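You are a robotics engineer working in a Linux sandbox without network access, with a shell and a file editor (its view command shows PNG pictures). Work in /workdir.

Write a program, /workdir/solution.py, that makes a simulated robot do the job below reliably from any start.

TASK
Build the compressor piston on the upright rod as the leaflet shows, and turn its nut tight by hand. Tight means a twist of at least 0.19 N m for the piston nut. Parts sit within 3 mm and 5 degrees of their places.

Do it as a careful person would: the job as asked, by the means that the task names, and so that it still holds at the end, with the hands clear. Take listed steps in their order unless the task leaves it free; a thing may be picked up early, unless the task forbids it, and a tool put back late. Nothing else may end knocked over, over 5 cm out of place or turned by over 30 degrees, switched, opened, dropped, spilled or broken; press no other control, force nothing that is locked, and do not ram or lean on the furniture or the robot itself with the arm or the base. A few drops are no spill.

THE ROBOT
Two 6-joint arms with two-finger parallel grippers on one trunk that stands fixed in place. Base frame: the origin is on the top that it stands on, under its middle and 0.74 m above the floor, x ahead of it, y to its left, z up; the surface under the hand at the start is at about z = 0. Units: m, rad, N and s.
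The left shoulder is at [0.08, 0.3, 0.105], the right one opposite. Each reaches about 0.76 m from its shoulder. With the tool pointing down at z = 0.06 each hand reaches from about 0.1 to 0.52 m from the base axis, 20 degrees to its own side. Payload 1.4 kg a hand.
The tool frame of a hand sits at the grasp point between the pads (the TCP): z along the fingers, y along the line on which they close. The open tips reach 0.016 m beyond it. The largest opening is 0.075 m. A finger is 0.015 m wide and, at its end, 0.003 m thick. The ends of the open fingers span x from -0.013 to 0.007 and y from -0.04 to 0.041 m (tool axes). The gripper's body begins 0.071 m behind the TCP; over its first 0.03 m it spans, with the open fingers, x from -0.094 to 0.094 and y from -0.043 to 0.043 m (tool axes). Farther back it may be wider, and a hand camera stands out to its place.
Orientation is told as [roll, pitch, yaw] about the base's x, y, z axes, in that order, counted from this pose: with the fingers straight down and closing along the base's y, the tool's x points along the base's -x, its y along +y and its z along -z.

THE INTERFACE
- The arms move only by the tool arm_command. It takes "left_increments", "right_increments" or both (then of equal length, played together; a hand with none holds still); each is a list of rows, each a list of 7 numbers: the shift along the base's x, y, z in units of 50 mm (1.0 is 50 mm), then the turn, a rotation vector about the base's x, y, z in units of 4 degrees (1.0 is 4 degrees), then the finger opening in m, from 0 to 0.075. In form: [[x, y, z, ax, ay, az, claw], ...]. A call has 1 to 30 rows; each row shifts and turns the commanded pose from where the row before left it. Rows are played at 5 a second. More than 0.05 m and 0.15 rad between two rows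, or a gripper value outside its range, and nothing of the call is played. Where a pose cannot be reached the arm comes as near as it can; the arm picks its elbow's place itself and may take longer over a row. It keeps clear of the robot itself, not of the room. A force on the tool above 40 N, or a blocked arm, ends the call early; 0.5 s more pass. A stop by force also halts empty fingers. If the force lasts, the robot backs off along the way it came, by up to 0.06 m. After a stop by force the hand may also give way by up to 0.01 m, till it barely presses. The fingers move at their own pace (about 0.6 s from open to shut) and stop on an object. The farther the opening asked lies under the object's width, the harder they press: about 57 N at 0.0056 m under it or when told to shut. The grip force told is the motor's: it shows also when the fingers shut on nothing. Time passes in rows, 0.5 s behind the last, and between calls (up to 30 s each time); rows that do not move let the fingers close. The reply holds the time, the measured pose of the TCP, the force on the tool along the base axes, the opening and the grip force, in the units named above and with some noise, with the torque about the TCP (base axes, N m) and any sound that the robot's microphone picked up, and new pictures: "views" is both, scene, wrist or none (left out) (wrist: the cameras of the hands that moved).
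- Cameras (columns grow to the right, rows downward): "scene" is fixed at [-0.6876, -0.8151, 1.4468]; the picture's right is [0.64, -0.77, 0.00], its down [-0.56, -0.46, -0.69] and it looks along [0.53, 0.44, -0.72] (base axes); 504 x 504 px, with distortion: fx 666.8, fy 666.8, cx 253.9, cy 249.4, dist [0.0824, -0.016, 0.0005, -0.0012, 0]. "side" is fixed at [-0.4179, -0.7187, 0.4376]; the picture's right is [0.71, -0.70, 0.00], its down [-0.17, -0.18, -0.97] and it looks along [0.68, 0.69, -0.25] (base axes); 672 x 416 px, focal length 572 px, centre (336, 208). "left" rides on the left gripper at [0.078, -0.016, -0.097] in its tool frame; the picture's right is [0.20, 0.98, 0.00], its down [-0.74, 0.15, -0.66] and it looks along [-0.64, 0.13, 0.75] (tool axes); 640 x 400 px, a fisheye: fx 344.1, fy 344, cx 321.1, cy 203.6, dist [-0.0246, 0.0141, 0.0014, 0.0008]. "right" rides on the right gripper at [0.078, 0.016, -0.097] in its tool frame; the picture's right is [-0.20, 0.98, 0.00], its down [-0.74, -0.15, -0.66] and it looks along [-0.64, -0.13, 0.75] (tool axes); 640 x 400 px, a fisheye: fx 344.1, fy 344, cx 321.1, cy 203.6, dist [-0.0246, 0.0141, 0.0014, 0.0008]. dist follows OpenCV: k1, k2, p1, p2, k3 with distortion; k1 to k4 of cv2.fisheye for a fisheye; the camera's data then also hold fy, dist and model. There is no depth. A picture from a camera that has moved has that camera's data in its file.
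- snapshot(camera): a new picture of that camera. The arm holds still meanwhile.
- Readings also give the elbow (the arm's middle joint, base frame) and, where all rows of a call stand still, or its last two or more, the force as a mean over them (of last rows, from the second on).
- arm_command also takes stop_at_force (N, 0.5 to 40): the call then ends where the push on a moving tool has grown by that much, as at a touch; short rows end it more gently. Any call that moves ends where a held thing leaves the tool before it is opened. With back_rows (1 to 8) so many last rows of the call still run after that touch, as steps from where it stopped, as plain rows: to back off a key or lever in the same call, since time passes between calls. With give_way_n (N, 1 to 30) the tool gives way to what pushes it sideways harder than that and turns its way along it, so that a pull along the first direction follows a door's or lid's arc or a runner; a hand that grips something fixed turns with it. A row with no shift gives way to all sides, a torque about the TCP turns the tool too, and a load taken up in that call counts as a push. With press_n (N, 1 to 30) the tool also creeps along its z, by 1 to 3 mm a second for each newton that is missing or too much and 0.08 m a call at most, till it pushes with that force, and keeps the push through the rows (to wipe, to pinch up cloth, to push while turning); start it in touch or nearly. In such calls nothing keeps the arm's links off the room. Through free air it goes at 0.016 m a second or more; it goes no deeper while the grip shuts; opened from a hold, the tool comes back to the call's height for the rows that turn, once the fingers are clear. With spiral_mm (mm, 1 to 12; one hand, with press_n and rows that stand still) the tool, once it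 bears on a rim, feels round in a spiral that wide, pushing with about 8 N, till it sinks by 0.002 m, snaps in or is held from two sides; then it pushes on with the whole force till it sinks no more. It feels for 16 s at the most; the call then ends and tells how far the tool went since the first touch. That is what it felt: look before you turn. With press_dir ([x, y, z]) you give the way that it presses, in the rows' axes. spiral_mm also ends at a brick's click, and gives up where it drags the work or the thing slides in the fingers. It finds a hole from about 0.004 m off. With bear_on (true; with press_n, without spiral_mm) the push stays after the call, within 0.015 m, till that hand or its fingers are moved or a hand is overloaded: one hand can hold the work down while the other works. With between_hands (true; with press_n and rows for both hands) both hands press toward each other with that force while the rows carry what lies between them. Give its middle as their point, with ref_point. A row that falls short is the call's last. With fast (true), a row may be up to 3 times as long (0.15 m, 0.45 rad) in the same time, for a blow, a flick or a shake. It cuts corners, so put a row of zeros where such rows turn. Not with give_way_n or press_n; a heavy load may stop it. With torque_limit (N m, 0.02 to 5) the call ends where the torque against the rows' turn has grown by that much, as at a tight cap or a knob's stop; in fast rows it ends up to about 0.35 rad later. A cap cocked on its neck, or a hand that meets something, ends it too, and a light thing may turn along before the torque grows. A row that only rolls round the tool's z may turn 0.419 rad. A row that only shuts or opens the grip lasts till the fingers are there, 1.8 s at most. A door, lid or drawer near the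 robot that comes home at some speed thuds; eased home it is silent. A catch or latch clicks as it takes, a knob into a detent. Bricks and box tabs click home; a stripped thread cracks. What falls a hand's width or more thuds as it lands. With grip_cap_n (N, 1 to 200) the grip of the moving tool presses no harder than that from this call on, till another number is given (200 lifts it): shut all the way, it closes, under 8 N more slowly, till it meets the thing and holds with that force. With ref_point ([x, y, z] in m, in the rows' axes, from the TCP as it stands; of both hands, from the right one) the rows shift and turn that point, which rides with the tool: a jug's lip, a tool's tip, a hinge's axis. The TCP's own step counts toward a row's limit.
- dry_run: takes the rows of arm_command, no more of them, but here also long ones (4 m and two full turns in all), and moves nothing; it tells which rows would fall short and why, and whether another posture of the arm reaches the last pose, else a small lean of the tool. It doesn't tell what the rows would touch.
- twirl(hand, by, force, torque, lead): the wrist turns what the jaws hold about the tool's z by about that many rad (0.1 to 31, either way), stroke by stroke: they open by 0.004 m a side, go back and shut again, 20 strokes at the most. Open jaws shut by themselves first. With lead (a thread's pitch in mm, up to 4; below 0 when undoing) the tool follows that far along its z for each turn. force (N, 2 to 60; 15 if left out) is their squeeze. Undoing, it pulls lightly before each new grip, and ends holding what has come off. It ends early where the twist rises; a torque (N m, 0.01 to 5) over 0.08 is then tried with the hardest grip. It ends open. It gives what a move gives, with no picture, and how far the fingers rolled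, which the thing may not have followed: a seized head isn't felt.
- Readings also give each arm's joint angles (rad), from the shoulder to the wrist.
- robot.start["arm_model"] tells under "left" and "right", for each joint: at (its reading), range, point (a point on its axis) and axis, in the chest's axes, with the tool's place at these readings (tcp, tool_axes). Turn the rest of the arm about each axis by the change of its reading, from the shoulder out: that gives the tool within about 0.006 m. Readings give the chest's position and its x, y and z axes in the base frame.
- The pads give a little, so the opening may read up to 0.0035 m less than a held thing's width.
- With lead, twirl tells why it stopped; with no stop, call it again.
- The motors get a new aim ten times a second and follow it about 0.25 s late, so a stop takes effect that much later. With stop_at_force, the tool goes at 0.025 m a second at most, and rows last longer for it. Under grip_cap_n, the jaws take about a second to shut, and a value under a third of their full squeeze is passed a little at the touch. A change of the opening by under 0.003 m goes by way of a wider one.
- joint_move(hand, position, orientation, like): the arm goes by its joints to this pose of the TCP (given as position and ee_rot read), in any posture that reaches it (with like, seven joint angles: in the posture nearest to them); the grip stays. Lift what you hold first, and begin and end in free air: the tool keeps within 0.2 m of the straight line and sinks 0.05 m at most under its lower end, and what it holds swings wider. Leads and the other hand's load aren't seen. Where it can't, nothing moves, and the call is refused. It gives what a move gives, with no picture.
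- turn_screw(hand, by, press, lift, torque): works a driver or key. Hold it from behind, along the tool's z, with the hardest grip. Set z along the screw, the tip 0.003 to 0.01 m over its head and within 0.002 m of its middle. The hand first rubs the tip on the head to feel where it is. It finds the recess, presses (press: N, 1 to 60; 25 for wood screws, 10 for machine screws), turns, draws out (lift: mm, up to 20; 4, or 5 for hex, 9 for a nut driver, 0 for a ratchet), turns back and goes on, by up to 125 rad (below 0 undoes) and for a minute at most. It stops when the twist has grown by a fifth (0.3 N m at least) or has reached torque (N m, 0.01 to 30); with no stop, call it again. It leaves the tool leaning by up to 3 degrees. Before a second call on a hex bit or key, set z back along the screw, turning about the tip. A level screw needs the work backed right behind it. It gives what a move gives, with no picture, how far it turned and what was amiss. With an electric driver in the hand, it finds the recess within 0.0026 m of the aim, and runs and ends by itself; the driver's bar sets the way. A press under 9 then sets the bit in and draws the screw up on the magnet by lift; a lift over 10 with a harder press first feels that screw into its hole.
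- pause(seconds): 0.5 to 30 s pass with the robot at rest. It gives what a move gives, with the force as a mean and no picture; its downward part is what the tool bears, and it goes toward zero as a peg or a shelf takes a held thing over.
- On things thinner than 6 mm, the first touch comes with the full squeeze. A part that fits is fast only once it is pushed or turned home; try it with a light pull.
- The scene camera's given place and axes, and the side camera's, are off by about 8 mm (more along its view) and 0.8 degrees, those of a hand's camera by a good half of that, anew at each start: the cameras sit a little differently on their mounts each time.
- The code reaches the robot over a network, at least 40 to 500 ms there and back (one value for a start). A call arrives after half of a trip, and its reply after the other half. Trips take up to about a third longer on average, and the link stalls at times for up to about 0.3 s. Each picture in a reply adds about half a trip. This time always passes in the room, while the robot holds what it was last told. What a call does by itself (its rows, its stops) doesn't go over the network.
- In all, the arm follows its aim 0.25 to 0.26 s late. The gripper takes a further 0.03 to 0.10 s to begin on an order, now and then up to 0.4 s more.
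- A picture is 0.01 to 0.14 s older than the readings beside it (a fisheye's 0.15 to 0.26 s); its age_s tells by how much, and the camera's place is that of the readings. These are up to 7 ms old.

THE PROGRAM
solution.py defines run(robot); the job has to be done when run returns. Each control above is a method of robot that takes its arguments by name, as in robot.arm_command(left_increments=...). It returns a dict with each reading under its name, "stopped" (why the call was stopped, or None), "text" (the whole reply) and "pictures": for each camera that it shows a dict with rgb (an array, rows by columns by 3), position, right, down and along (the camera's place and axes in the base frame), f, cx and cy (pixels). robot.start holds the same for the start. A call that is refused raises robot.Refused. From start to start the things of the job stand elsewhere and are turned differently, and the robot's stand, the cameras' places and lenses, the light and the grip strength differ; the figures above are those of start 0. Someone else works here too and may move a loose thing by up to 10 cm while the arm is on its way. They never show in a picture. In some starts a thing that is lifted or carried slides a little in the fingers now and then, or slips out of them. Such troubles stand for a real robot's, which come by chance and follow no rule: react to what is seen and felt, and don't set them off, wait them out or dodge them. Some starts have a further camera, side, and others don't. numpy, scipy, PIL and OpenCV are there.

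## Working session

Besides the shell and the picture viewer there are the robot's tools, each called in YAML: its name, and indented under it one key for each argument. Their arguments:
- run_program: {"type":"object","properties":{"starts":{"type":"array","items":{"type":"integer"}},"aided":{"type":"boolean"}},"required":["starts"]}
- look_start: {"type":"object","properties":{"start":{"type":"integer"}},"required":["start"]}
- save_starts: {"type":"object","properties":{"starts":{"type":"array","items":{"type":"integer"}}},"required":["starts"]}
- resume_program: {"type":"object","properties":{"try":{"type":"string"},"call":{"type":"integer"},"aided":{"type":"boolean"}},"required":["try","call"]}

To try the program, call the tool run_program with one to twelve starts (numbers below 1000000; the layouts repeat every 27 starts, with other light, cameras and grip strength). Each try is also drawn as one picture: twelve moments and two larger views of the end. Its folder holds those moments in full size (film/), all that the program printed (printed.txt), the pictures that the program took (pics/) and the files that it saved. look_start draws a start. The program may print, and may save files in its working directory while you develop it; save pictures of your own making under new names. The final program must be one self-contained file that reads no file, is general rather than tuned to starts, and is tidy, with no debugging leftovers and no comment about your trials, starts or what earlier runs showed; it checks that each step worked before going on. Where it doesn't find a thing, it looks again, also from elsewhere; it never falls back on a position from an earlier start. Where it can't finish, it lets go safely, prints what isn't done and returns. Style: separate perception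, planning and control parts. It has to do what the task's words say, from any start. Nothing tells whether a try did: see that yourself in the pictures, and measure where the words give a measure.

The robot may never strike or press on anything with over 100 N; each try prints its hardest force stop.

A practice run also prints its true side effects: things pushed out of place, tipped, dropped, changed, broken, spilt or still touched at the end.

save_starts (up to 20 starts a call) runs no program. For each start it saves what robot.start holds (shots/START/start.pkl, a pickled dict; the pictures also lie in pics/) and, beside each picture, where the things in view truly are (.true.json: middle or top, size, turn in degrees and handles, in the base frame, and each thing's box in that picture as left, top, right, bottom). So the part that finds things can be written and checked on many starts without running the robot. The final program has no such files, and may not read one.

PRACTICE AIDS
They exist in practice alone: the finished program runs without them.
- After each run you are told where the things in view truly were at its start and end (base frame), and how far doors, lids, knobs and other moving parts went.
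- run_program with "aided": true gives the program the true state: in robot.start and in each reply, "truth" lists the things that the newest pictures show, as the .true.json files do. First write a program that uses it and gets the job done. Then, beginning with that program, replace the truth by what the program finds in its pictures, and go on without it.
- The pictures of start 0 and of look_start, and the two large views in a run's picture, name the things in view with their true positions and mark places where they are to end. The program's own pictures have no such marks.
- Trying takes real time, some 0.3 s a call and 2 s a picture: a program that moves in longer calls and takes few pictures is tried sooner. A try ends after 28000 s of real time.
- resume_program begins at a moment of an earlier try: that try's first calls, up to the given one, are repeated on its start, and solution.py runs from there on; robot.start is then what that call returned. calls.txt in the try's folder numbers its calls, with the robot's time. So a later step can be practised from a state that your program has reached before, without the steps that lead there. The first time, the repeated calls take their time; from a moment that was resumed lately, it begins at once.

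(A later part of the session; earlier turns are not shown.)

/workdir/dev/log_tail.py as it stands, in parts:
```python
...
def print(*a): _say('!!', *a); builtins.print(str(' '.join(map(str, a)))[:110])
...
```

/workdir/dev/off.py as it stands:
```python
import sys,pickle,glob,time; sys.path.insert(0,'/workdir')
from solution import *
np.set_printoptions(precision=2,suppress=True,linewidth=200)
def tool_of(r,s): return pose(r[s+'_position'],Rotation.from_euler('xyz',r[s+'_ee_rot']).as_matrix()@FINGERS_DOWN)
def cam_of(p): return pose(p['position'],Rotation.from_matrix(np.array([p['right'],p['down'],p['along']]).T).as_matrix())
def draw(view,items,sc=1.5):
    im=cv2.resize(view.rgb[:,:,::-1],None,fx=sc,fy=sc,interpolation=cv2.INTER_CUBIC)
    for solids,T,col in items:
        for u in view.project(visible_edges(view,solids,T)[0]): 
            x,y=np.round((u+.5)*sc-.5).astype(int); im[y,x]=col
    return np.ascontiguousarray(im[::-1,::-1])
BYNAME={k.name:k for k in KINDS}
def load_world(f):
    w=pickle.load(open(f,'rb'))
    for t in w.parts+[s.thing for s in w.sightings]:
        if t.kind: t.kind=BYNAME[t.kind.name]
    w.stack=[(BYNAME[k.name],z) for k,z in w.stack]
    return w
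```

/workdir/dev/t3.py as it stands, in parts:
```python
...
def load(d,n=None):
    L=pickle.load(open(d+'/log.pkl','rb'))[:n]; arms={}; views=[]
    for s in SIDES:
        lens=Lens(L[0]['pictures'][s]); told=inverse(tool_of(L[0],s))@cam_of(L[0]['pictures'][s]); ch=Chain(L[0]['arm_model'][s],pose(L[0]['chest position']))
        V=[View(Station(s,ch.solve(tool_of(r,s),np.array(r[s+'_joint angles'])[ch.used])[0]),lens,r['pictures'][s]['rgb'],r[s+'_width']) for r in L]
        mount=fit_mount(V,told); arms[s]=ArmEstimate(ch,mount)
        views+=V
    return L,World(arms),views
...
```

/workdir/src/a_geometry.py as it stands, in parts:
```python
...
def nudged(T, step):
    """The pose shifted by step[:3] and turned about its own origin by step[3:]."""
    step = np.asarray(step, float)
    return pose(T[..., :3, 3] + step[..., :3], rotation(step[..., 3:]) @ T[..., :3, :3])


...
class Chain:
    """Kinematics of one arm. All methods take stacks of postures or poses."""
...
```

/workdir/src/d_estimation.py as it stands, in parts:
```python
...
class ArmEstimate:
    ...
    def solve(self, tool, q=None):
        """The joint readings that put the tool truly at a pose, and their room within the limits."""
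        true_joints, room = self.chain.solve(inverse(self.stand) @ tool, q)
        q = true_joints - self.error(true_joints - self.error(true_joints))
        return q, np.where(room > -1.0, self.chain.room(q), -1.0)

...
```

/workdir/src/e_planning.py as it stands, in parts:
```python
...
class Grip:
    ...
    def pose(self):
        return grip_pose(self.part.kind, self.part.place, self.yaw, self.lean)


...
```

```bash
cd /workdir && cat > dev/t16.py <<'E'
from off import *
np.set_printoptions(precision=0,suppress=True,linewidth=200)
def series(d,s):
    L=pickle.load(open(d+'/log.pkl','rb')); ch=Chain(L[0]['arm_model'][s],pose(L[0]['chest position'])); aim=tool_of(L[0],s); out=[]
    for i,r in enumerate(L):
        rows=r['args'].get(s+'_increments',[])
        for row in rows: aim=nudged(aim,np.r_[np.array(row[:3])*.05,np.radians(row[3:6])*4])
        if r['stopped'] or 'out of reach' in r['text']: aim=tool_of(r,s)
        q=ch.solve(tool_of(r,s),np.array(r[s+'_joint angles'])[ch.used])[0]; qa=ch.solve(aim,q)[0]
        if rows: out.append((i,len(rows),qa,q))
    return out
if __name__=='__main__':
    S=series(sys.argv[1],sys.argv[2]); f=lambda a:' '.join('%4d'%x for x in np.clip(np.round(a*1000),-999,999))
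    for a,b in zip(S,S[1:]):
        if int(sys.argv[3])<=b[0]<=int(sys.argv[4]): print('%3d %2d'%b[:2],'daim',f(b[2]-a[2]),'| dread',f(b[3]-a[3]),'| lag',f(b[2]-b[3]))
E
python dev/t16.py runs/010_start2 right 66 100
```

```text
 66  4 daim    0    2  359 -368   -7    5 | dread    0   -2  347 -357   -7    1 | lag   -4    2   12  -18   -7
 67  1 daim    0   10   33  -38   -1    3 | dread    1    8   34  -40   -3    2 | lag   -4    4   10  -17   -5
 68  1 daim    0    0    0    0    0    0 | dread    0    0    2   -3   -1   -1 | lag   -4    4    8  -13   -5
 69  1 daim    0    3    3    6    8   -1 | dread    0    2    7   -4    5    3 | lag   -4    5    4   -3   -1
 70  1 daim    0    3    2    2    3   -4 | dread    0    3    3    2    0   -1 | lag   -3    4    3   -4    2
 71  1 daim    1    0    2   -4    3   -3 | dread    0    3    1    4    5   -3 | lag   -2    1    4  -11    1
 72  1 daim    1   -2    3  -10   -1    0 | dread    0    0    3  -13    1    2 | lag   -2   -1    4   -9   -1
 73  1 daim    1   -2    1    1   -2   -2 | dread    1    0    1   -1   -1   -1 | lag   -2   -3    5   -7   -3
 74  1 daim    0   -2    1    2   -1   -1 | dread    3   -1   -1    1    0    0 | lag   -4   -5    6   -6   -4
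 75  1 daim   -3   -2    1    0   -2   -1 | dread   -3    0    4   -1   -1   -1 | lag   -3   -6    4   -5   -5
 76  1 daim    1    2   10  -15   -1    0 | dread   -1    0    5   -7   -4   -3 | lag   -2   -4    9  -12   -3
 77  2 daim    0    6   18  -24    0    0 | dread   -1    1   24  -31   -2   -2 | lag   -1    2    2   -5    0
 78  2 daim    0    8   21  -30    0    0 | dread    1    5   20  -26    1    1 | lag   -1    5    4   -9   -2
 79  1 daim    0    0    0    0    0    0 | dread    0    0    0    0    0    0 | lag   -1    5    4   -9   -2
 80  2 daim    6  -26 -107  135   16   -2 | dread    4  -16  -99  130   11   -2 | lag    1   -5   -5   -3    3
 81  1 daim    2   -5   10  -18    5    1 | dread   -1   -2   -2  -14    3    0 | lag    4   -8    7   -8    6
 82  1 daim    3    2   34  -32    3    1 | dread    5   -5   33  -25    8    0 | lag    2   -1    8  -15    1
 83  1 daim    0    0    0    0    0    0 | dread   -1    0   -1    0    0    0 | lag    3   -1    8  -16    2
 84  1 daim   -1   11    7  -14  -12    4 | dread   -1    8    6  -13  -11    1 | lag    2    2    9  -17    1
 85  1 daim    0    5    7   -9    0    3 | dread    2    2   12  -16    2    2 | lag    0    5    5   -9   -2
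 86  1 daim   -2    4   -2    3   -3    2 | dread   -2    7    5    0   -5    3 | lag    0    1   -2   -6    0
 87  1 daim    0   -3   -5    1    2   -1 | dread   -1    0   -3   -1    2   -1 | lag    0   -2   -5   -4    0
 88  1 daim    1    1   11  -15    0    0 | dread    2    0    3  -10    0    1 | lag   -2   -1    4   -9   -1
 89  2 daim    0    6   18  -24    0    0 | dread   -2   -2   12  -20   -2   -1 | lag    0    7   10  -13    1
 90  1 daim    0    0    0    0    0    0 | dread    0    0    0    0    0    0 | lag    0    7    9  -13    1
 91  1 daim   -4  -16  -80  112   -5    2 | dread   -3   -8  -58   99   -5    0 | lag    0   -2  -13    0    1
 92  1 daim   -1   -3   -4  -11    0    2 | dread    2    1  -12   -1    3    4 | lag   -3   -5   -5  -10   -2
 93  1 daim   -2    1   31  -37   -3   -2 | dread   -2    0   19  -35   -3    0 | lag   -3   -4    7  -12   -1
 94  1 daim    0    0    0    0    0    0 | dread    0    0    0    0    1    1 | lag   -3   -4    7  -12   -2
 95  1 daim   -2    3   22  -17   -2    1 | dread    0    0   29  -24    0    0 | lag   -5   -1    0   -5   -4
 96  1 daim   -2    4    0   -1   -2    1 | dread  -10    1   -1   -1   -9    1 | lag    2    2    2   -5    2
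 97  1 daim    8    4    4   -4    7    0 | dread    8    4    4   -5    6   -1 | lag    2    2    2   -3    3
 98  1 daim    0    4   15  -18    1    1 | dread    0    4   11  -13   -2    1 | lag    3    2    6   -9    5
 99  2 daim    0    6   17  -24    0    0 | dread    1    1   13  -18   -2   -1 | lag    3    7   11  -14    7
100  2 daim    0    8   21  -30    0    0 | dread    1   13   25  -36    1    0 | lag    2    3    7   -8    7
```

```bash
cd /workdir && wc -l src/*.py dev/*.py && cat src/a_geometry.py src/b_shapes.py
```

```text
   145 src/a_geometry.py
   149 src/b_shapes.py
   371 src/c_perception.py
   347 src/d_estimation.py
   335 src/e_planning.py
   386 src/f_control.py
    47 dev/ba0.py
    60 dev/ba1.py
    38 dev/base.py
     4 dev/build.py
    35 dev/cam.py
    98 dev/e_planning_old.py
    30 dev/errm.py
    50 dev/exp1.py
    27 dev/exp2.py
    24 dev/exp3.py
    25 dev/fing.py
    25 dev/fing2.py
    55 dev/fing3.py
    44 dev/kin.py
    68 dev/log_tail.py
    21 dev/mont.py
    18 dev/off.py
    73 dev/shapes.py
    19 dev/show.py
     7 dev/st.py
    13 dev/t1.py
     9 dev/t10.py
    22 dev/t11.py
     9 dev/t12.py
     9 dev/t13.py
    28 dev/t14.py
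     8 dev/t15.py
    15 dev/t16.py
    22 dev/t3.py
    10 dev/t4.py
    27 dev/t5.py
    19 dev/t6.py
    22 dev/t7.py
    33 dev/t8.py
     9 dev/t9.py
    14 dev/tile.py
     6 dev/tr.py
    19 dev/zoom.py
  2795 total
"""Builds the compressor piston on its upright rod and turns the nut tight by hand.

The file has five parts: geometry, perception (what a picture shows), estimation (where things
and hands truly are), planning (grips and paths) and control (moves and the job itself).
Lengths are in m, angles in rad, poses are 4 x 4 matrices in the base frame.
"""
from dataclasses import dataclass, replace

import cv2
import numpy as np
from scipy.sparse.csgraph import dijkstra
from scipy.spatial.transform import Rotation

# =============================================================================================
# Geometry
# =============================================================================================

UP = np.array([0.0, 0.0, 1.0])
FINGERS_DOWN = np.diag([-1.0, 1.0, -1.0])
SIDES = {"left": 1.0, "right": -1.0}


def rotation(vector):
    """Rotation matrices of rotation vectors, for any leading shape."""
    vector = np.asarray(vector, float)
    return Rotation.from_rotvec(vector.reshape(-1, 3)).as_matrix().reshape(vector.shape + (3,))


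def rotation_vector(matrix):
    return Rotation.from_matrix(matrix.reshape(-1, 3, 3)).as_rotvec().reshape(matrix.shape[:-1])


def pose(position=(0.0, 0.0, 0.0), axes=np.eye(3)):
    position, axes = np.asarray(position, float), np.asarray(axes, float)
    out = np.zeros(np.broadcast_shapes(position.shape[:-1], axes.shape[:-2]) + (4, 4))
    out[..., :3, :3], out[..., :3, 3], out[..., 3, 3] = axes, position, 1.0
    return out


def inverse(T):
    return np.linalg.inv(T)


def apply(T, points):
    """Points (n x 3) of a frame, told in the frame in which its pose is given."""
    return np.asarray(points, float) @ np.swapaxes(T[..., :3, :3], -1, -2) + T[..., None, :3, 3]


def nudged(T, step):
    """The pose shifted by step[:3] and turned about its own origin by step[3:]."""
    step = np.asarray(step, float)
    return pose(T[..., :3, 3] + step[..., :3], rotation(step[..., 3:]) @ T[..., :3, :3])


def shifted(T, shift):
    return pose(T[..., :3, 3] + shift, T[..., :3, :3])


def difference(T, start):
    """The step that nudges start into T."""
    turn = T[..., :3, :3] @ np.swapaxes(start[..., :3, :3], -1, -2)
    return np.concatenate([T[..., :3, 3] - start[..., :3, 3], rotation_vector(turn)], -1)


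def heading(yaw):
    return np.stack([np.cos(yaw), np.sin(yaw), 0.0 * yaw], -1)


def attitude(yaw, lean):
    """Tool axes with a level closing line, the fingers leaning from straight down toward yaw."""
    return rotation(np.multiply.outer(yaw, UP)) @ rotation(np.multiply.outer(lean, [0, -1, 0])) @ FINGERS_DOWN


def yaw_of(tool):
    return np.arctan2(-tool[..., 0, 1], tool[..., 1, 1])


def spin_of(T):
    return np.arctan2(T[1, 0], T[0, 0])


def wrapped(angle, period=2 * np.pi):
    return (angle + period / 2) % period - period / 2


def tilt_of(T):
    return np.arccos(np.clip(T[2, 2], -1.0, 1.0))


class Chain:
    """Kinematics of one arm. All methods take stacks of postures or poses."""

    def __init__(self, model, chest):
        self.used = [i for i, axis in enumerate(model["axis"]) if np.any(axis)]
        self.home = np.array(model["at"])[self.used]
        self.limits = np.array(model["range"])[self.used]
        self.points = apply(chest, np.array(model["point"])[self.used])
        axes = np.array(model["axis"])[self.used] @ chest[:3, :3].T
        self.axes = axes / np.linalg.norm(axes, axis=1, keepdims=True)
        self.tool = chest @ pose(model["tcp"], Rotation.from_matrix(np.transpose(model["tool_axes"])).as_matrix())
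        self.base = self.points[0] * [1, 1, 0]

    def forward(self, q):
        """The tool's pose, and a point on each joint's axis with that axis."""
        turns = rotation((q - self.home)[..., None] * self.axes)
        links = pose(self.points - np.einsum("...ij,...j->...i", turns, self.points), turns)
        T, points, axes = np.eye(4), [], []
        for i in range(6):
            T = T @ links[..., i, :, :]
            points.append(T[..., :3, :3] @ self.points[i] + T[..., :3, 3])
            axes.append(T[..., :3, :3] @ self.axes[i])
        return T @ self.tool, np.stack(points, -2), np.stack(axes, -2)

    @staticmethod
    def jacobian(points, axes, at):
        return np.swapaxes(np.concatenate([np.cross(axes, at[..., None, :] - points), axes], -1), -1, -2)

    def solve(self, T, q=None):
        """Joint angles for poses, and how far these stay inside their limits (negative: no way)."""
        if q is None:
            q = np.tile(self.home, T.shape[:-2] + (1,))
            q[..., 0] += self.axes[0, 2] * self.bearing(T[..., :3, 3] - 0.08 * T[..., :3, 2])
        q = np.broadcast_to(q, T.shape[:-2] + (6,)).copy()
        for _ in range(30):
            now, points, axes = self.forward(q)
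            error = difference(T, now)
            missed = np.abs(error).max(-1) > 2e-5
            if not missed.any():
                break
            J = self.jacobian(points, axes, now[..., :3, 3])
            Jt = np.swapaxes(J, -1, -2)
            step = np.linalg.solve(Jt @ J + 2e-5 * np.eye(6), Jt @ error[..., None])[..., 0]
            q += step / np.maximum(1.0, np.abs(step).max(-1, keepdims=True) / 0.35)
        return q, np.where(missed, -1.0, self.room(q))

    def room(self, q):
        return np.minimum(q - self.limits[:, 0], self.limits[:, 1] - q).min(-1)

    def bearing(self, point):
        return np.arctan2(point[..., 1] - self.base[1], point[..., 0] - self.base[0])

    def radius(self, point):
        return np.hypot(point[..., 0] - self.base[0], point[..., 1] - self.base[1])


# ---- Shapes of the things, each in its own frame: z up its axis, the origin on its underside ----

SKIN = 0.0004


def sight_span(points, sight, low, high):
    """The stretch (as fractions) of each line of sight that lies between two heights."""
    rise = np.where(np.abs(sight[:, 2]) < 1e-9, 1e-9, sight[:, 2])
    a, b = (low + SKIN - points[:, 2]) / rise, (high - SKIN - points[:, 2]) / rise
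    return np.maximum(np.minimum(a, b), 0.0), np.minimum(np.maximum(a, b), 1.0)


def circle(radius, height, count):
    around = heading(np.arange(count) * 2 * np.pi / count)
    return radius * around + height * UP, np.cross(UP, around)


def segment(a, b, spacing):
    length = np.linalg.norm(b - a)
    count = max(1, int(round(length / spacing)))
    return a + np.outer((np.arange(count) + 0.5) / count, b - a), np.tile((b - a) / length, (count, 1))


@dataclass
class Tube:
    """An upright cylinder with an optional bore; rims tells which of its two ends show an edge."""
    radius: float
    low: float
    high: float
    bore: float = 0.0
    rims: tuple = (True, True)
    bevel: float = 0.0003
    at: tuple = (0.0, 0.0, 0.0)

    def hides(self, points, eye):
        sight, flat = eye - points, (points - self.at)[:, :2]
        first, last = sight_span(points, sight, self.low, self.high)
        nearest = -(flat * sight[:, :2]).sum(1) / ((sight[:, :2] ** 2).sum(1) + 1e-12)
        spans = np.stack([first, last, np.clip(nearest, first, last)])
        off_axis = np.linalg.norm(flat + spans[..., None] * sight[:, :2], axis=-1)
        return (last > first) & (off_axis[2] < self.radius - SKIN) & (off_axis[:2].max(0) > self.bore + SKIN)

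    def edges(self, eye, spacing):
        found = []
        radii = [self.radius - self.bevel] + [self.bore + self.bevel] * (self.bore > 0)
        for height, shown in zip((self.low + self.bevel, self.high - self.bevel), self.rims):
            found += [circle(r, height, max(10, int(2 * np.pi * r / spacing))) for r in radii if shown]
        dx, dy, _ = eye - self.at
        if np.hypot(dx, dy) > self.radius and self.high - self.low > 0.002:
            for sign in (1, -1):
                foot = self.radius * heading(np.arctan2(dy, dx) + sign * np.arccos(self.radius / np.hypot(dx, dy)))
                found.append(segment(foot + self.low * UP, foot + self.high * UP, spacing))
        return [(points + self.at, along) for points, along in found]


@dataclass
class Prism:
    """An upright convex prism, its corners counter-clockwise."""
    corners: np.ndarray
    low: float
    high: float

    def hides(self, points, eye):
        sight = eye - points
        first, last = sight_span(points, sight, self.low, self.high)
        for a, b in zip(self.corners, np.roll(self.corners, -1, 0)):
            out = np.cross(b - a, UP) / np.linalg.norm(b - a)
            rate = sight @ out
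            cut = -((points - a) @ out + SKIN) / np.where(np.abs(rate) < 1e-12, 1e-12, rate)
            first, last = np.where(rate < 0, np.maximum(first, cut), first), np.where(rate < 0, last, np.minimum(last, cut))
        return last > first

    def edges(self, eye, spacing):
        low, high = self.corners + self.low * UP, self.corners + self.high * UP
        pairs = [*zip(low, np.roll(low, 1, 0)), *zip(high, np.roll(high, 1, 0)), *zip(low, high)]
        return [segment(a, b, spacing) for a, b in pairs]


def rectangle(half_x, half_y):
    return np.array([[1, 1, 0], [-1, 1, 0], [-1, -1, 0], [1, -1, 0]]) * [half_x, half_y, 0]


def hidden_by(solids, points, eye):
    return np.any([solid.hides(points, eye) for solid in solids], 0)


def lifted(solids, height):
    return [replace(solid, low=solid.low + height, high=solid.high + height) for solid in solids]


@dataclass(eq=False)
class Kind:
    """A sort of part. Its colour is told against the table's, as log(red / green, green / blue, green)."""
    name: str
    form: str
    solids: list
    colour: tuple
    height: float
    grip_width: float
    grip_height: float

    @property
    def radius(self):
        return 0.014 if self.form == "nut" else self.solids[0].radius


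def carrier(name, colour, flange, height):
    solids = [Tube(0.025, 0.0, flange, 0.020, bevel=0.0003), Tube(0.020, 0.0, height, 0.0071, (False, True))]
    return Kind(name, "disc", solids, colour, height, 0.040, max(flange + 0.0015, height - 0.010))


def ring(name, colour, height):
    return Kind(name, "ring", [Tube(0.026, 0.0, height, 0.0203)], colour, height, 0.052, max(0.0012, height - 0.010))


TALL = carrier("tall carrier", (0.89, 0.30, -0.60), 0.006, 0.020)
SHORT = carrier("short carrier", (0.17, 0.25, 0.42), 0.005, 0.0133)
RIDER = ring("rider band", (0.24, 0.44, 0.20), 0.014)
SEAL = ring("sealing ring", (0.14, 0.20, -0.45), 0.008)
BREAKER = ring("breaker ring", (0.33, 0.76, 0.18), 0.008)
END_PLATE = Kind("end plate", "disc", [Tube(0.025, 0.0, 0.009, 0.0071)], (0.18, 0.23, -0.30), 0.009, 0.050, 0.0012)
NUT = Kind("piston nut", "nut",
           [Prism(0.0136 * heading(np.arange(6) * np.pi / 3), 0.0004, 0.0126), Tube(0.0066, 0.0129, 0.013, rims=(False, True))],
           (0.17, 0.23, 0.16), 0.013, 0.024, 0.003)
LEAFLET_ORDER = [TALL, RIDER, SHORT, SEAL, SHORT, SEAL, SHORT, BREAKER, TALL, RIDER, END_PLATE, NUT]
KINDS = [TALL, SHORT, RIDER, SEAL, BREAKER, END_PLATE, NUT]

PLATE, BLOCK = (0.050, 0.060, 0.012), (0.023, 0.025, 0.039)
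COLLAR_TOP, SHOULDER, ROD_TOP, PITCH = 0.066, 0.1525, 0.1725, 0.00175
ROD = [Tube(0.00675, COLLAR_TOP, SHOULDER, rims=(False, False)), Tube(0.0053, SHOULDER, ROD_TOP, rims=(False, False))]
FIXTURE = [Prism(rectangle(*PLATE[:2]), 0.0, PLATE[2]), Prism(rectangle(*BLOCK[:2]), PLATE[2], BLOCK[2]),
           Tube(0.0106, BLOCK[2], 0.060, rims=(True, False)), Tube(0.0156, 0.060, COLLAR_TOP), *ROD,
           *[Tube(0.005, 0.012, 0.0125, rims=(False, True), bevel=0.0, at=at) for at in rectangle(0.040, 0.050)]]

# The outline of each finger as the left hand's camera sees it, in the tool frame with y counted
# from the finger's pad. The right hand is the mirror image.
FINGER_OUTLINES = {
    1: 1e-3 * np.array([[5.2, 24.3, -66.4], [4.8, 24.7, -56.3], [6.3, 23.0, -48.6], [6.4, 7.3, -12.2],
                        [6.1, 2.3, 15.7], [4.8, -0.1, 15.3], [-7.9, 0.3, 14.8], [-48.0, 0.3, -42.0]]),
    -1: 1e-3 * np.array([[-43.9, -0.7, -35.4], [-8.3, 0.2, 14.8], [4.8, -0.1, 15.2], [5.2, -2.5, 16.2],
                         [5.2, -7.4, -11.9], [5.2, -24.7, -54.3], [5.5, -24.5, -62.5], [-19.8, -23.3, -63.4]])}
TIP, FAR_TIP = np.array([0.0053, 0.0, 0.0157]), np.array([-0.008, 0.0, 0.0157])
OPEN = 0.075


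def finger_outlines(side, opening):
    return [(points + [0, sign * opening / 2, 0]) * [1, SIDES[side], 1] for sign, points in FINGER_OUTLINES.items()]
```

```bash
cd /workdir && cat src/c_perception.py
```

```text
# =============================================================================================
# Perception
# =============================================================================================

class Lens:
    """The fisheye of a hand camera, in the camera's own frame."""

    def __init__(self, picture):
        self.focal = np.array([picture["f"], picture.get("fy", picture["f"])])
        self.centre = np.array([picture["cx"], picture["cy"]])
        self.series = np.r_[np.asarray(picture["dist"])[3::-1], 1.0]
        self.size = np.array(picture["rgb"].shape[1::-1])
        flat = (np.stack(np.meshgrid(*map(np.arange, self.size)), -1) - self.centre) / self.focal
        bent = np.linalg.norm(flat, axis=-1, keepdims=True) + 1e-12
        angle = bent
        for _ in range(6):
            angle = bent / np.polyval(self.series, angle ** 2)
        self.rays = np.concatenate([flat * np.sin(angle) / bent, np.cos(angle)], -1).astype(np.float32)

    def project(self, points):
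        off_axis = np.linalg.norm(points[..., :2], axis=-1, keepdims=True) + 1e-12
        angle = np.arctan2(off_axis, points[..., 2:])
        return points[..., :2] / off_axis * angle * np.polyval(self.series, angle ** 2) * self.focal + self.centre


def sample(image, pixels, outside=None):
    u, v = (np.ascontiguousarray(np.atleast_2d(pixels[..., i]), np.float32) for i in (0, 1))
    border = cv2.BORDER_REPLICATE if outside is None else cv2.BORDER_CONSTANT
    values = cv2.remap(image, u, v, cv2.INTER_LINEAR, borderMode=border, borderValue=outside or 0)
    return values.reshape(pixels.shape[:-1] + image.shape[2:])


def hand_mask(lens, mount, side, opening):
    """1 where the hand does not cover its own camera's picture."""
    covered = np.zeros(lens.size[::-1], np.uint8)

    def pixels(points):
        return np.round(lens.project(apply(inverse(mount), points))).astype(np.int32)

    for outline in finger_outlines(side, opening):
        cv2.fillPoly(covered, [pixels(outline)], 1)
    span = np.linspace(-1, 1, 9) * (opening / 2 + 0.026)
    root = pixels([[x, y, z] for x in (-0.055, 0.006) for y in span for z in (-0.075, -0.058 + 0.25 * max(0, -x))])
    cv2.fillConvexPoly(covered, cv2.convexHull(root), 1)
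    return 1.0 - cv2.dilate(covered, np.ones((5, 5), np.uint8)).astype(np.float32)


@dataclass(eq=False)
class Station:
    """Where a picture was taken: the arm's posture and the best guess of the camera's pose."""
    side: str
    joints: np.ndarray
    camera: np.ndarray = None


class View:
    """A hand camera's picture, with the pixels that show the room and how each differs from the bare table."""

    def __init__(self, station, lens, rgb, opening):
        self.station, self.lens, self.rgb, self.opening = station, lens, rgb, opening
        self.tones = np.sqrt(rgb.astype(np.float32) / 255 + 0.02)
        self.clear = self.tint = self.foreign = None

    @property
    def camera(self):
        return self.station.camera

    def project(self, points):
        return self.lens.project((points - self.camera[:3, 3]) @ self.camera[:3, :3])

    def cover(self, points):
        """Leaves out the pixels that a convex thing with these corners takes up."""
        hull = cv2.convexHull(np.round(self.project(points)).astype(np.int32))
        cv2.fillConvexPoly(self.clear, hull, 0.0)
        cv2.polylines(self.clear, [hull], True, 0.0, 7)

    def develop(self, mount):
        camera, self.clear = self.camera, hand_mask(self.lens, mount, self.station.side, self.opening)
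        logs = np.log(cv2.GaussianBlur(self.rgb.astype(np.float32), (0, 0), 0.7) + 8.0)
        small, rays = logs[::4, ::4], self.lens.rays[::4, ::4] @ camera[:3, :3].T
        ground = camera[:3, 3] + rays * (camera[2, 3] / np.maximum(-rays[..., 2:], 1e-3))
        blue = (small[..., 2] - small[..., 0] > 0.2) & (small[..., 2] - small[..., 1] > 0.1)
        table = blue & (self.clear[::4, ::4] > 0) & (np.linalg.norm(ground - [0.3, 0, 0], axis=-1) < 0.6)
        usual = np.median(small[table], 0) if table.sum() > 50 else np.log([78.0, 98.0, 138.0])
        local = np.broadcast_to(usual, small.shape)
        for _ in range(2):
            weight = (table & (foreignness(small - local) < 0.8)).astype(np.float32)[..., None]
            local = ((cv2.GaussianBlur(small * weight, (0, 0), 6) + 0.02 * usual)
                     / (cv2.GaussianBlur(weight, (0, 0), 6)[..., None] + 0.02))
        self.tint = logs - cv2.resize(local.astype(np.float32), tuple(self.lens.size))
        self.foreign = np.clip(2.0 * foreignness(self.tint) - 1.5, 0.0, 1.0)
        return self


def foreignness(tint):
    """How unlike the table a colour is; about 1 at the bound between table and thing."""
    red, green, blue = np.moveaxis(tint, -1, 0)
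    return np.sqrt(((red - blue) / 0.24) ** 2 + ((red + blue - 2 * green) / 0.4) ** 2 + (blue / 0.6) ** 2)


# ---- Fitting a shape's edges to a picture ----

@dataclass
class Fit:
    """A pose found in one picture. The picture says that rows @ (a step from it) equals rest."""
    pose: np.ndarray
    rows: np.ndarray
    rest: np.ndarray
    support: float
    seen: float


def find_edges(tones, pixels, normals, reach):
    """Offset and strength of the best colour edge along each normal."""
    steps = np.arange(-reach - 1.5, reach + 1.6, 0.5)
    across = normals[:, None, ::-1] * [1, -1]
    line = pixels[:, None] + steps[:, None] * normals[:, None]
    profile = sum(sample(tones, line + side * across) for side in (-1, 0, 1)) / 3
    slope, steps = np.linalg.norm(profile[:, 4:] - profile[:, :-4], axis=-1) / 2, steps[2:-2]
    peak = (slope[:, 1:-1] >= slope[:, :-2]) & (slope[:, 1:-1] >= slope[:, 2:])
    score = np.minimum(slope[:, 1:-1], 0.05 + 0.2 * slope[:, 1:-1]) * peak * np.exp(-(steps[1:-1] / reach) ** 2)
    best, each = score.argmax(1) + 1, np.arange(len(pixels))
    before, top, after = slope[each, best - 1], slope[each, best], slope[each, best + 1]
    fine = np.clip(0.5 * (before - after) / np.minimum(before - 2 * top + after, -1e-9), -0.5, 0.5)
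    return steps[best] + 0.5 * fine, top * (score.max(1) > 0)


def fit_edges(view, edges_at, start, spread, reaches, prior=None, tolerance=1.0):
    """Moves a pose, held near prior by spread, until its edges lie on those of the picture."""
    T, prior = start, start if prior is None else prior
    hold = np.diag(1.0 / np.asarray(spread))
    for reach in reaches:
        points, along, seen = edges_at(T)
        if len(points) < 8:
            return None
        pixels = view.project(points)
        tangents = view.project(points + 1e-4 * along) - pixels
        normals = tangents[:, ::-1] * [-1, 1] / (np.linalg.norm(tangents, axis=1, keepdims=True) + 1e-12)
        offset, strength = find_edges(view.tones, pixels, normals, reach)
        gain = np.stack([((view.project(points + 1e-5 * axis) - pixels) * normals).sum(1) / 1e-5 for axis in np.eye(3)], 1)
        J = np.hstack([gain, np.cross(points - T[:3, 3], gain)])
        trust = np.clip(strength / 0.03 - 0.2, 0.0, 1.0) ** 2
        noise, step = 0.25 + 0.12 * reach, np.zeros(6)
        for slack in (3.0, 2.0, 1.5, 1.0):
            weight = trust / (1 + ((offset - J @ step) / (slack * noise)) ** 2)
            weight = np.sqrt(weight * min(1.0, 30 / len(points))) / noise
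            step = np.linalg.lstsq(np.vstack([J * weight[:, None], hold]),
                                   np.r_[offset * weight, hold @ difference(prior, T)], rcond=None)[0]
        T, offset = nudged(T, step), offset - J @ step
    packed = np.linalg.qr(np.c_[J, offset] * weight[:, None], mode="r")
    return Fit(T, packed[:6, :6], packed[:6, 6], float(np.mean((np.abs(offset) < tolerance) & (strength > 0.012))), seen)


def visible_edges(view, solids, T, blockers=()):
    """Points on a shape's edges that the view should show, their directions, and their share of all."""
    eye = inverse(T)[:3] @ view.camera[:, 3]
    spacing = 2.5 * np.linalg.norm(eye) / view.lens.focal[0]
    points, along = (np.vstack(x) for x in zip(*[edge for solid in solids for edge in solid.edges(eye, spacing)]))
    facing = ~hidden_by(solids, points, eye)
    points, along = apply(T, points[facing]), along[facing] @ T[:3, :3].T
    pixels = view.project(points)
    shown = (sample(view.clear, pixels, 0.0) > 0.99) & np.all((pixels > 3) & (pixels < view.lens.size - 4), 1)
    for others, place in blockers:
        back = inverse(place)
        shown &= ~hidden_by(others, apply(back, points), back[:3] @ view.camera[:, 3])
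    return points[shown], along[shown], shown.mean()


def pixels_across(view, place, length, least=4.0):
    return max(least, length * view.lens.focal[0] / np.linalg.norm(place - view.camera[:3, 3]))


def fit_shape(view, solids, start, spread, reach=4.0, blockers=(), prior=None):
    tolerance = pixels_across(view, start[:3, 3], 0.0007, 1.0)
    reaches = [r for r in (reach, reach, 0.7 * reach, 0.5 * reach, 0.35 * reach) if r > tolerance + 1.5]
    reaches += [tolerance + 1.5, tolerance + 1.0, tolerance + 1.0]
    return fit_edges(view, lambda T: visible_edges(view, solids, T, blockers), start, spread, reaches, prior, tolerance)


def fit_nearby(view, solids, expected, spread, reach, blockers, enough):
    """Like fit_shape, but unless the support is enough it also tries starts beside the expected pose."""
    fits = [fit_shape(view, solids, expected, spread, reach, blockers)]
    if fits[0] and fits[0].support < enough and fits[0].seen > 0.1:
        stride = 1.3 * reach * np.linalg.norm(expected[:3, 3] - view.camera[:3, 3]) / view.lens.focal[0]
        for aside in stride * circle(1.0, 0.0, 6)[0][:, [1, 0, 2]] @ view.camera[:3, :3].T:
            fits.append(fit_shape(view, solids, shifted(expected, aside), spread, reach, blockers, expected))
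    return max(filter(None, fits), key=lambda fit: fit.support, default=None)


def fit_mount(views, told):
    """The camera's true pose in the tool frame, from the outline of the open fingers."""
    side, opening = views[0].station.side, np.mean([view.opening for view in views])
    mean = View(Station(side, None, told), views[0].lens, views[0].rgb, opening)
    mean.tones = np.mean([view.tones for view in views], 0)
    points, along = (np.vstack(x) for x in zip(*[segment(a, b, 0.001) for outline in finger_outlines(side, opening)
                                                 for a, b in zip(outline, outline[1:])]))

    def edges_at(T):
        moved = apply(T @ inverse(told), points)
        pixels = mean.project(moved)
        inside = np.all((pixels > 3) & (pixels < mean.lens.size - 4), 1)
        return moved[inside], along[inside], inside.mean()

    shifts = [np.zeros(3)] + [0.005 * sign * axis for axis in np.eye(3) for sign in (1, -1)]
    fits = [fit_edges(mean, edges_at, shifted(told, shift), [0.004] * 3 + [0.007] * 3, (24, 20, 14, 10, 7, 5, 3, 2, 2), told)
            for shift in shifts]
    best = max(fits, key=lambda fit: fit.support)
    return told @ inverse(best.pose) @ told


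# ---- Finding things on the table ----

CELL = 0.003
TABLE_GRID = np.stack(np.meshgrid(np.arange(-0.10, 0.74, CELL), np.arange(-0.58, 0.58, CELL), [0.0], indexing="ij"), -1)[:, :, 0]
ON_TABLE = [0.02, 0.02, 0.008, 0.04, 0.04, 0.3]


def from_above(view, image, height):
    """An image of the view laid onto the table's grid at a height, and where that is valid."""
    points = TABLE_GRID + height * UP
    pixels = view.project(points)
    sight = view.camera[:3, 3] - points
    distance = np.linalg.norm(sight, axis=-1)
    valid = (sample(view.clear, pixels, 0.0) > 0.99) & (distance < 0.55) & (sight[..., 2] > 0.33 * distance)
    return sample(image, pixels), valid.astype(np.float32)


def band(inner, outer):
    steps = np.arange(-15, 16) * CELL
    radius = np.hypot(*np.meshgrid(steps, steps))
    mask = ((radius >= inner) & (radius <= outer)).astype(np.float32)
    return mask / mask.sum()


def covering(image, valid, mask):
    """The mean of the image under the mask wherever that is laid, and the share of it in view."""
    share = cv2.filter2D(valid, -1, mask)
    return cv2.filter2D(image * valid, -1, mask) / (share + 1e-3), share


def peaks(score, floor):
    cells = np.argwhere((score >= cv2.dilate(score, np.ones((9, 9)))) & (score > floor))
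    return sorted(map(tuple, cells), key=lambda cell: -score[cell])


def part_candidates(view):
    """Forms and places on the table where the picture suggests a part."""
    foreign, valid = from_above(view, view.foreign, 0.007)
    patterns = {"ring": (band(0.021, 0.025), [band(0.0, 0.011), band(0.034, 0.042)]),
                "disc": (band(0.011, 0.023), [band(0.034, 0.042)]),
                "nut": (band(0.005, 0.011), [band(0.020, 0.028)])}
    for form, (body, gaps) in patterns.items():
        score, share = covering(foreign, valid, body)
        score -= np.max([covering(foreign, valid, gap)[0] for gap in gaps], 0)
        for cell in peaks(score * (share > 0.6), 0.45)[:12]:
            yield form, TABLE_GRID[cell]


@dataclass
class Silhouette:
    """How a part's expected pixels look: their tint, and the foreign share of them and of their surroundings."""
    tint: np.ndarray
    inside: float
    around: float

    @property
    def contrast(self):
        return self.inside - self.around


def silhouette(view, kind, T, blockers=()):
    middle = apply(T, [kind.height / 2 * UP])[0]
    distance = np.linalg.norm(middle - view.camera[:3, 3])
    reach = 1.7 * kind.radius * view.lens.focal[0] / distance
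    u, v = np.meshgrid(*[np.unique(np.clip(np.round(c + np.linspace(-reach, reach, 48)), 0, n - 1).astype(int))
                         for c, n in zip(view.project(middle), view.lens.size)])

    def covered_by(solids, place, depth):
        back = inverse(place) @ view.camera
        return hidden_by(solids, apply(back, view.lens.rays[v, u].reshape(-1, 3) * depth), back[:3, 3]).reshape(u.shape)

    inside, clear = covered_by(kind.solids, T, distance + 0.04), view.clear[v, u] > 0
    for others, place in blockers:
        clear &= ~covered_by(others, place, distance)
    around = clear & (cv2.dilate(inside.astype(np.uint8), np.ones((3, 3))) == 0)
    inside &= clear
    if inside.sum() < 12 or around.sum() < 12:
        return Silhouette(np.zeros(3), 0.5, 0.5)
    foreign = view.foreign[v, u]
    own = inside & (foreign >= np.median(foreign[inside]))
    return Silhouette(np.median(view.tint[v, u][own], 0), foreign[inside].mean(), foreign[around].mean())


def colour_gap(kind, tint):
    colour = np.array(kind.colour)
    spread = np.r_[0.035 + 0.1 * colour[:2], 0.25]
    return np.linalg.norm((np.r_[-np.diff(tint), tint[1]] - colour) / spread)


def fit_on_table(view, kind, place, reach, blockers=()):
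    turns = (0.0, 0.35, 0.7) if kind is NUT else (0.0,)
    fits = [fit_shape(view, kind.solids, pose(place, rotation(turn * UP)), ON_TABLE, reach, blockers) for turn in turns]
    return max(filter(None, fits), key=lambda fit: fit.support, default=None)


@dataclass
class Find:
    kind: Kind
    fit: Fit
    score: float


def find_parts(view, blockers=(), known=()):
    """The parts that a view shows lying on the table, besides those at known places."""
    finds = []
    for form, place in part_candidates(view):
        if any(np.linalg.norm(place - other) < 0.03 for other in known):
            continue
        for kind in KINDS:
            if kind.form != form or colour_gap(kind, silhouette(view, kind, pose(place), blockers).tint) > 5.0:
                continue
            fit = fit_on_table(view, kind, place, pixels_across(view, place, 0.003), blockers)
            if fit and fit.seen > 0.7:
                outline = silhouette(view, kind, fit.pose, blockers)
                gap = colour_gap(kind, outline.tint)
                score = 3.0 * fit.support + outline.contrast - 0.15 * gap
                if fit.support > 0.72 and outline.contrast > 0.65 and gap < 4.2 and score > 2.9:
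                    finds.append(Find(kind, fit, score))
    return spaced(sorted(finds, key=lambda find: -find.score), lambda find: find.fit.pose[:2, 3])


def spaced(ranked, place_of):
    """Of things that claim the same place, keeps the first."""
    kept = []
    for item in ranked:
        if all(np.linalg.norm(place_of(item) - place_of(other)) > 0.03 for other in kept):
            kept.append(item)
    return kept


def find_fixture(view):
    """The fit of the green fixture, where the view shows enough of it."""
    red, green, blue = np.moveaxis(view.tint, -1, 0)
    painted, valid = from_above(view, ((green - red > 0.0) & (green - blue > 0.3)).astype(np.float32), PLATE[2])
    painted, valid, grid = painted[::2, ::2], valid[::2, ::2], TABLE_GRID[::2, ::2]
    evidence = (2 * painted - 1) * valid
    if painted[valid > 0].sum() < 100:
        return None
    steps = np.arange(-18, 19) * 2 * CELL
    offsets = np.stack(np.meshgrid(steps, steps, [0.0], indexing="ij"), -1)[:, :, 0]
    best = (0.0, None)
    for yaw in np.arange(-np.pi / 2, np.pi / 2, np.pi / 24):
        beyond = (np.abs(offsets @ rotation(yaw * UP))[..., :2] - PLATE[:2]).max(-1)
        pattern = np.where(beyond < 0, 1.0, np.where(beyond < 0.02, -1.0, 0.0)).astype(np.float32)
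        score = cv2.filter2D(evidence, -1, pattern / np.abs(pattern).sum()) * (grid[..., 0] < 0.5)
        cell = np.unravel_index(score.argmax(), score.shape)
        best = max(best, (score[cell], pose(grid[cell], rotation(yaw * UP))), key=lambda entry: entry[0])
    fit = best[0] > 0.45 and fit_shape(view, FIXTURE, best[1], [0.02, 0.02, 0.008, 0.04, 0.04, 0.2], 10.0)
    return fit if fit and fit.support > 0.72 and fit.seen > 0.5 else None




def fit_aloft(view, kind, expected, blockers):
    """The fit of a part in the fingers or on the rod, which may have slid or swivelled from its expected pose."""
    spread, reach = [0.003] * 3 + [0.1] * 3, pixels_across(view, expected[:3, 3], 0.002)
    fits = [fit_nearby(view, kind.solids, expected, spread, reach, blockers, 0.7)]
    if not fits[0] or fits[0].support < 0.65:
        swivels = [np.r_[0, 0, 0, angle * view.camera[:3, axis]] for angle in (-0.3, -0.15, 0.15, 0.3) for axis in (0, 2)]
        fits += [fit_shape(view, kind.solids, nudged(expected, step), spread, 1.5 * reach, blockers) for step in swivels]
    return max((fit for fit in fits if fit and fit.support > 0.5 and fit.seen > 0.2), key=lambda fit: fit.support, default=None)
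```

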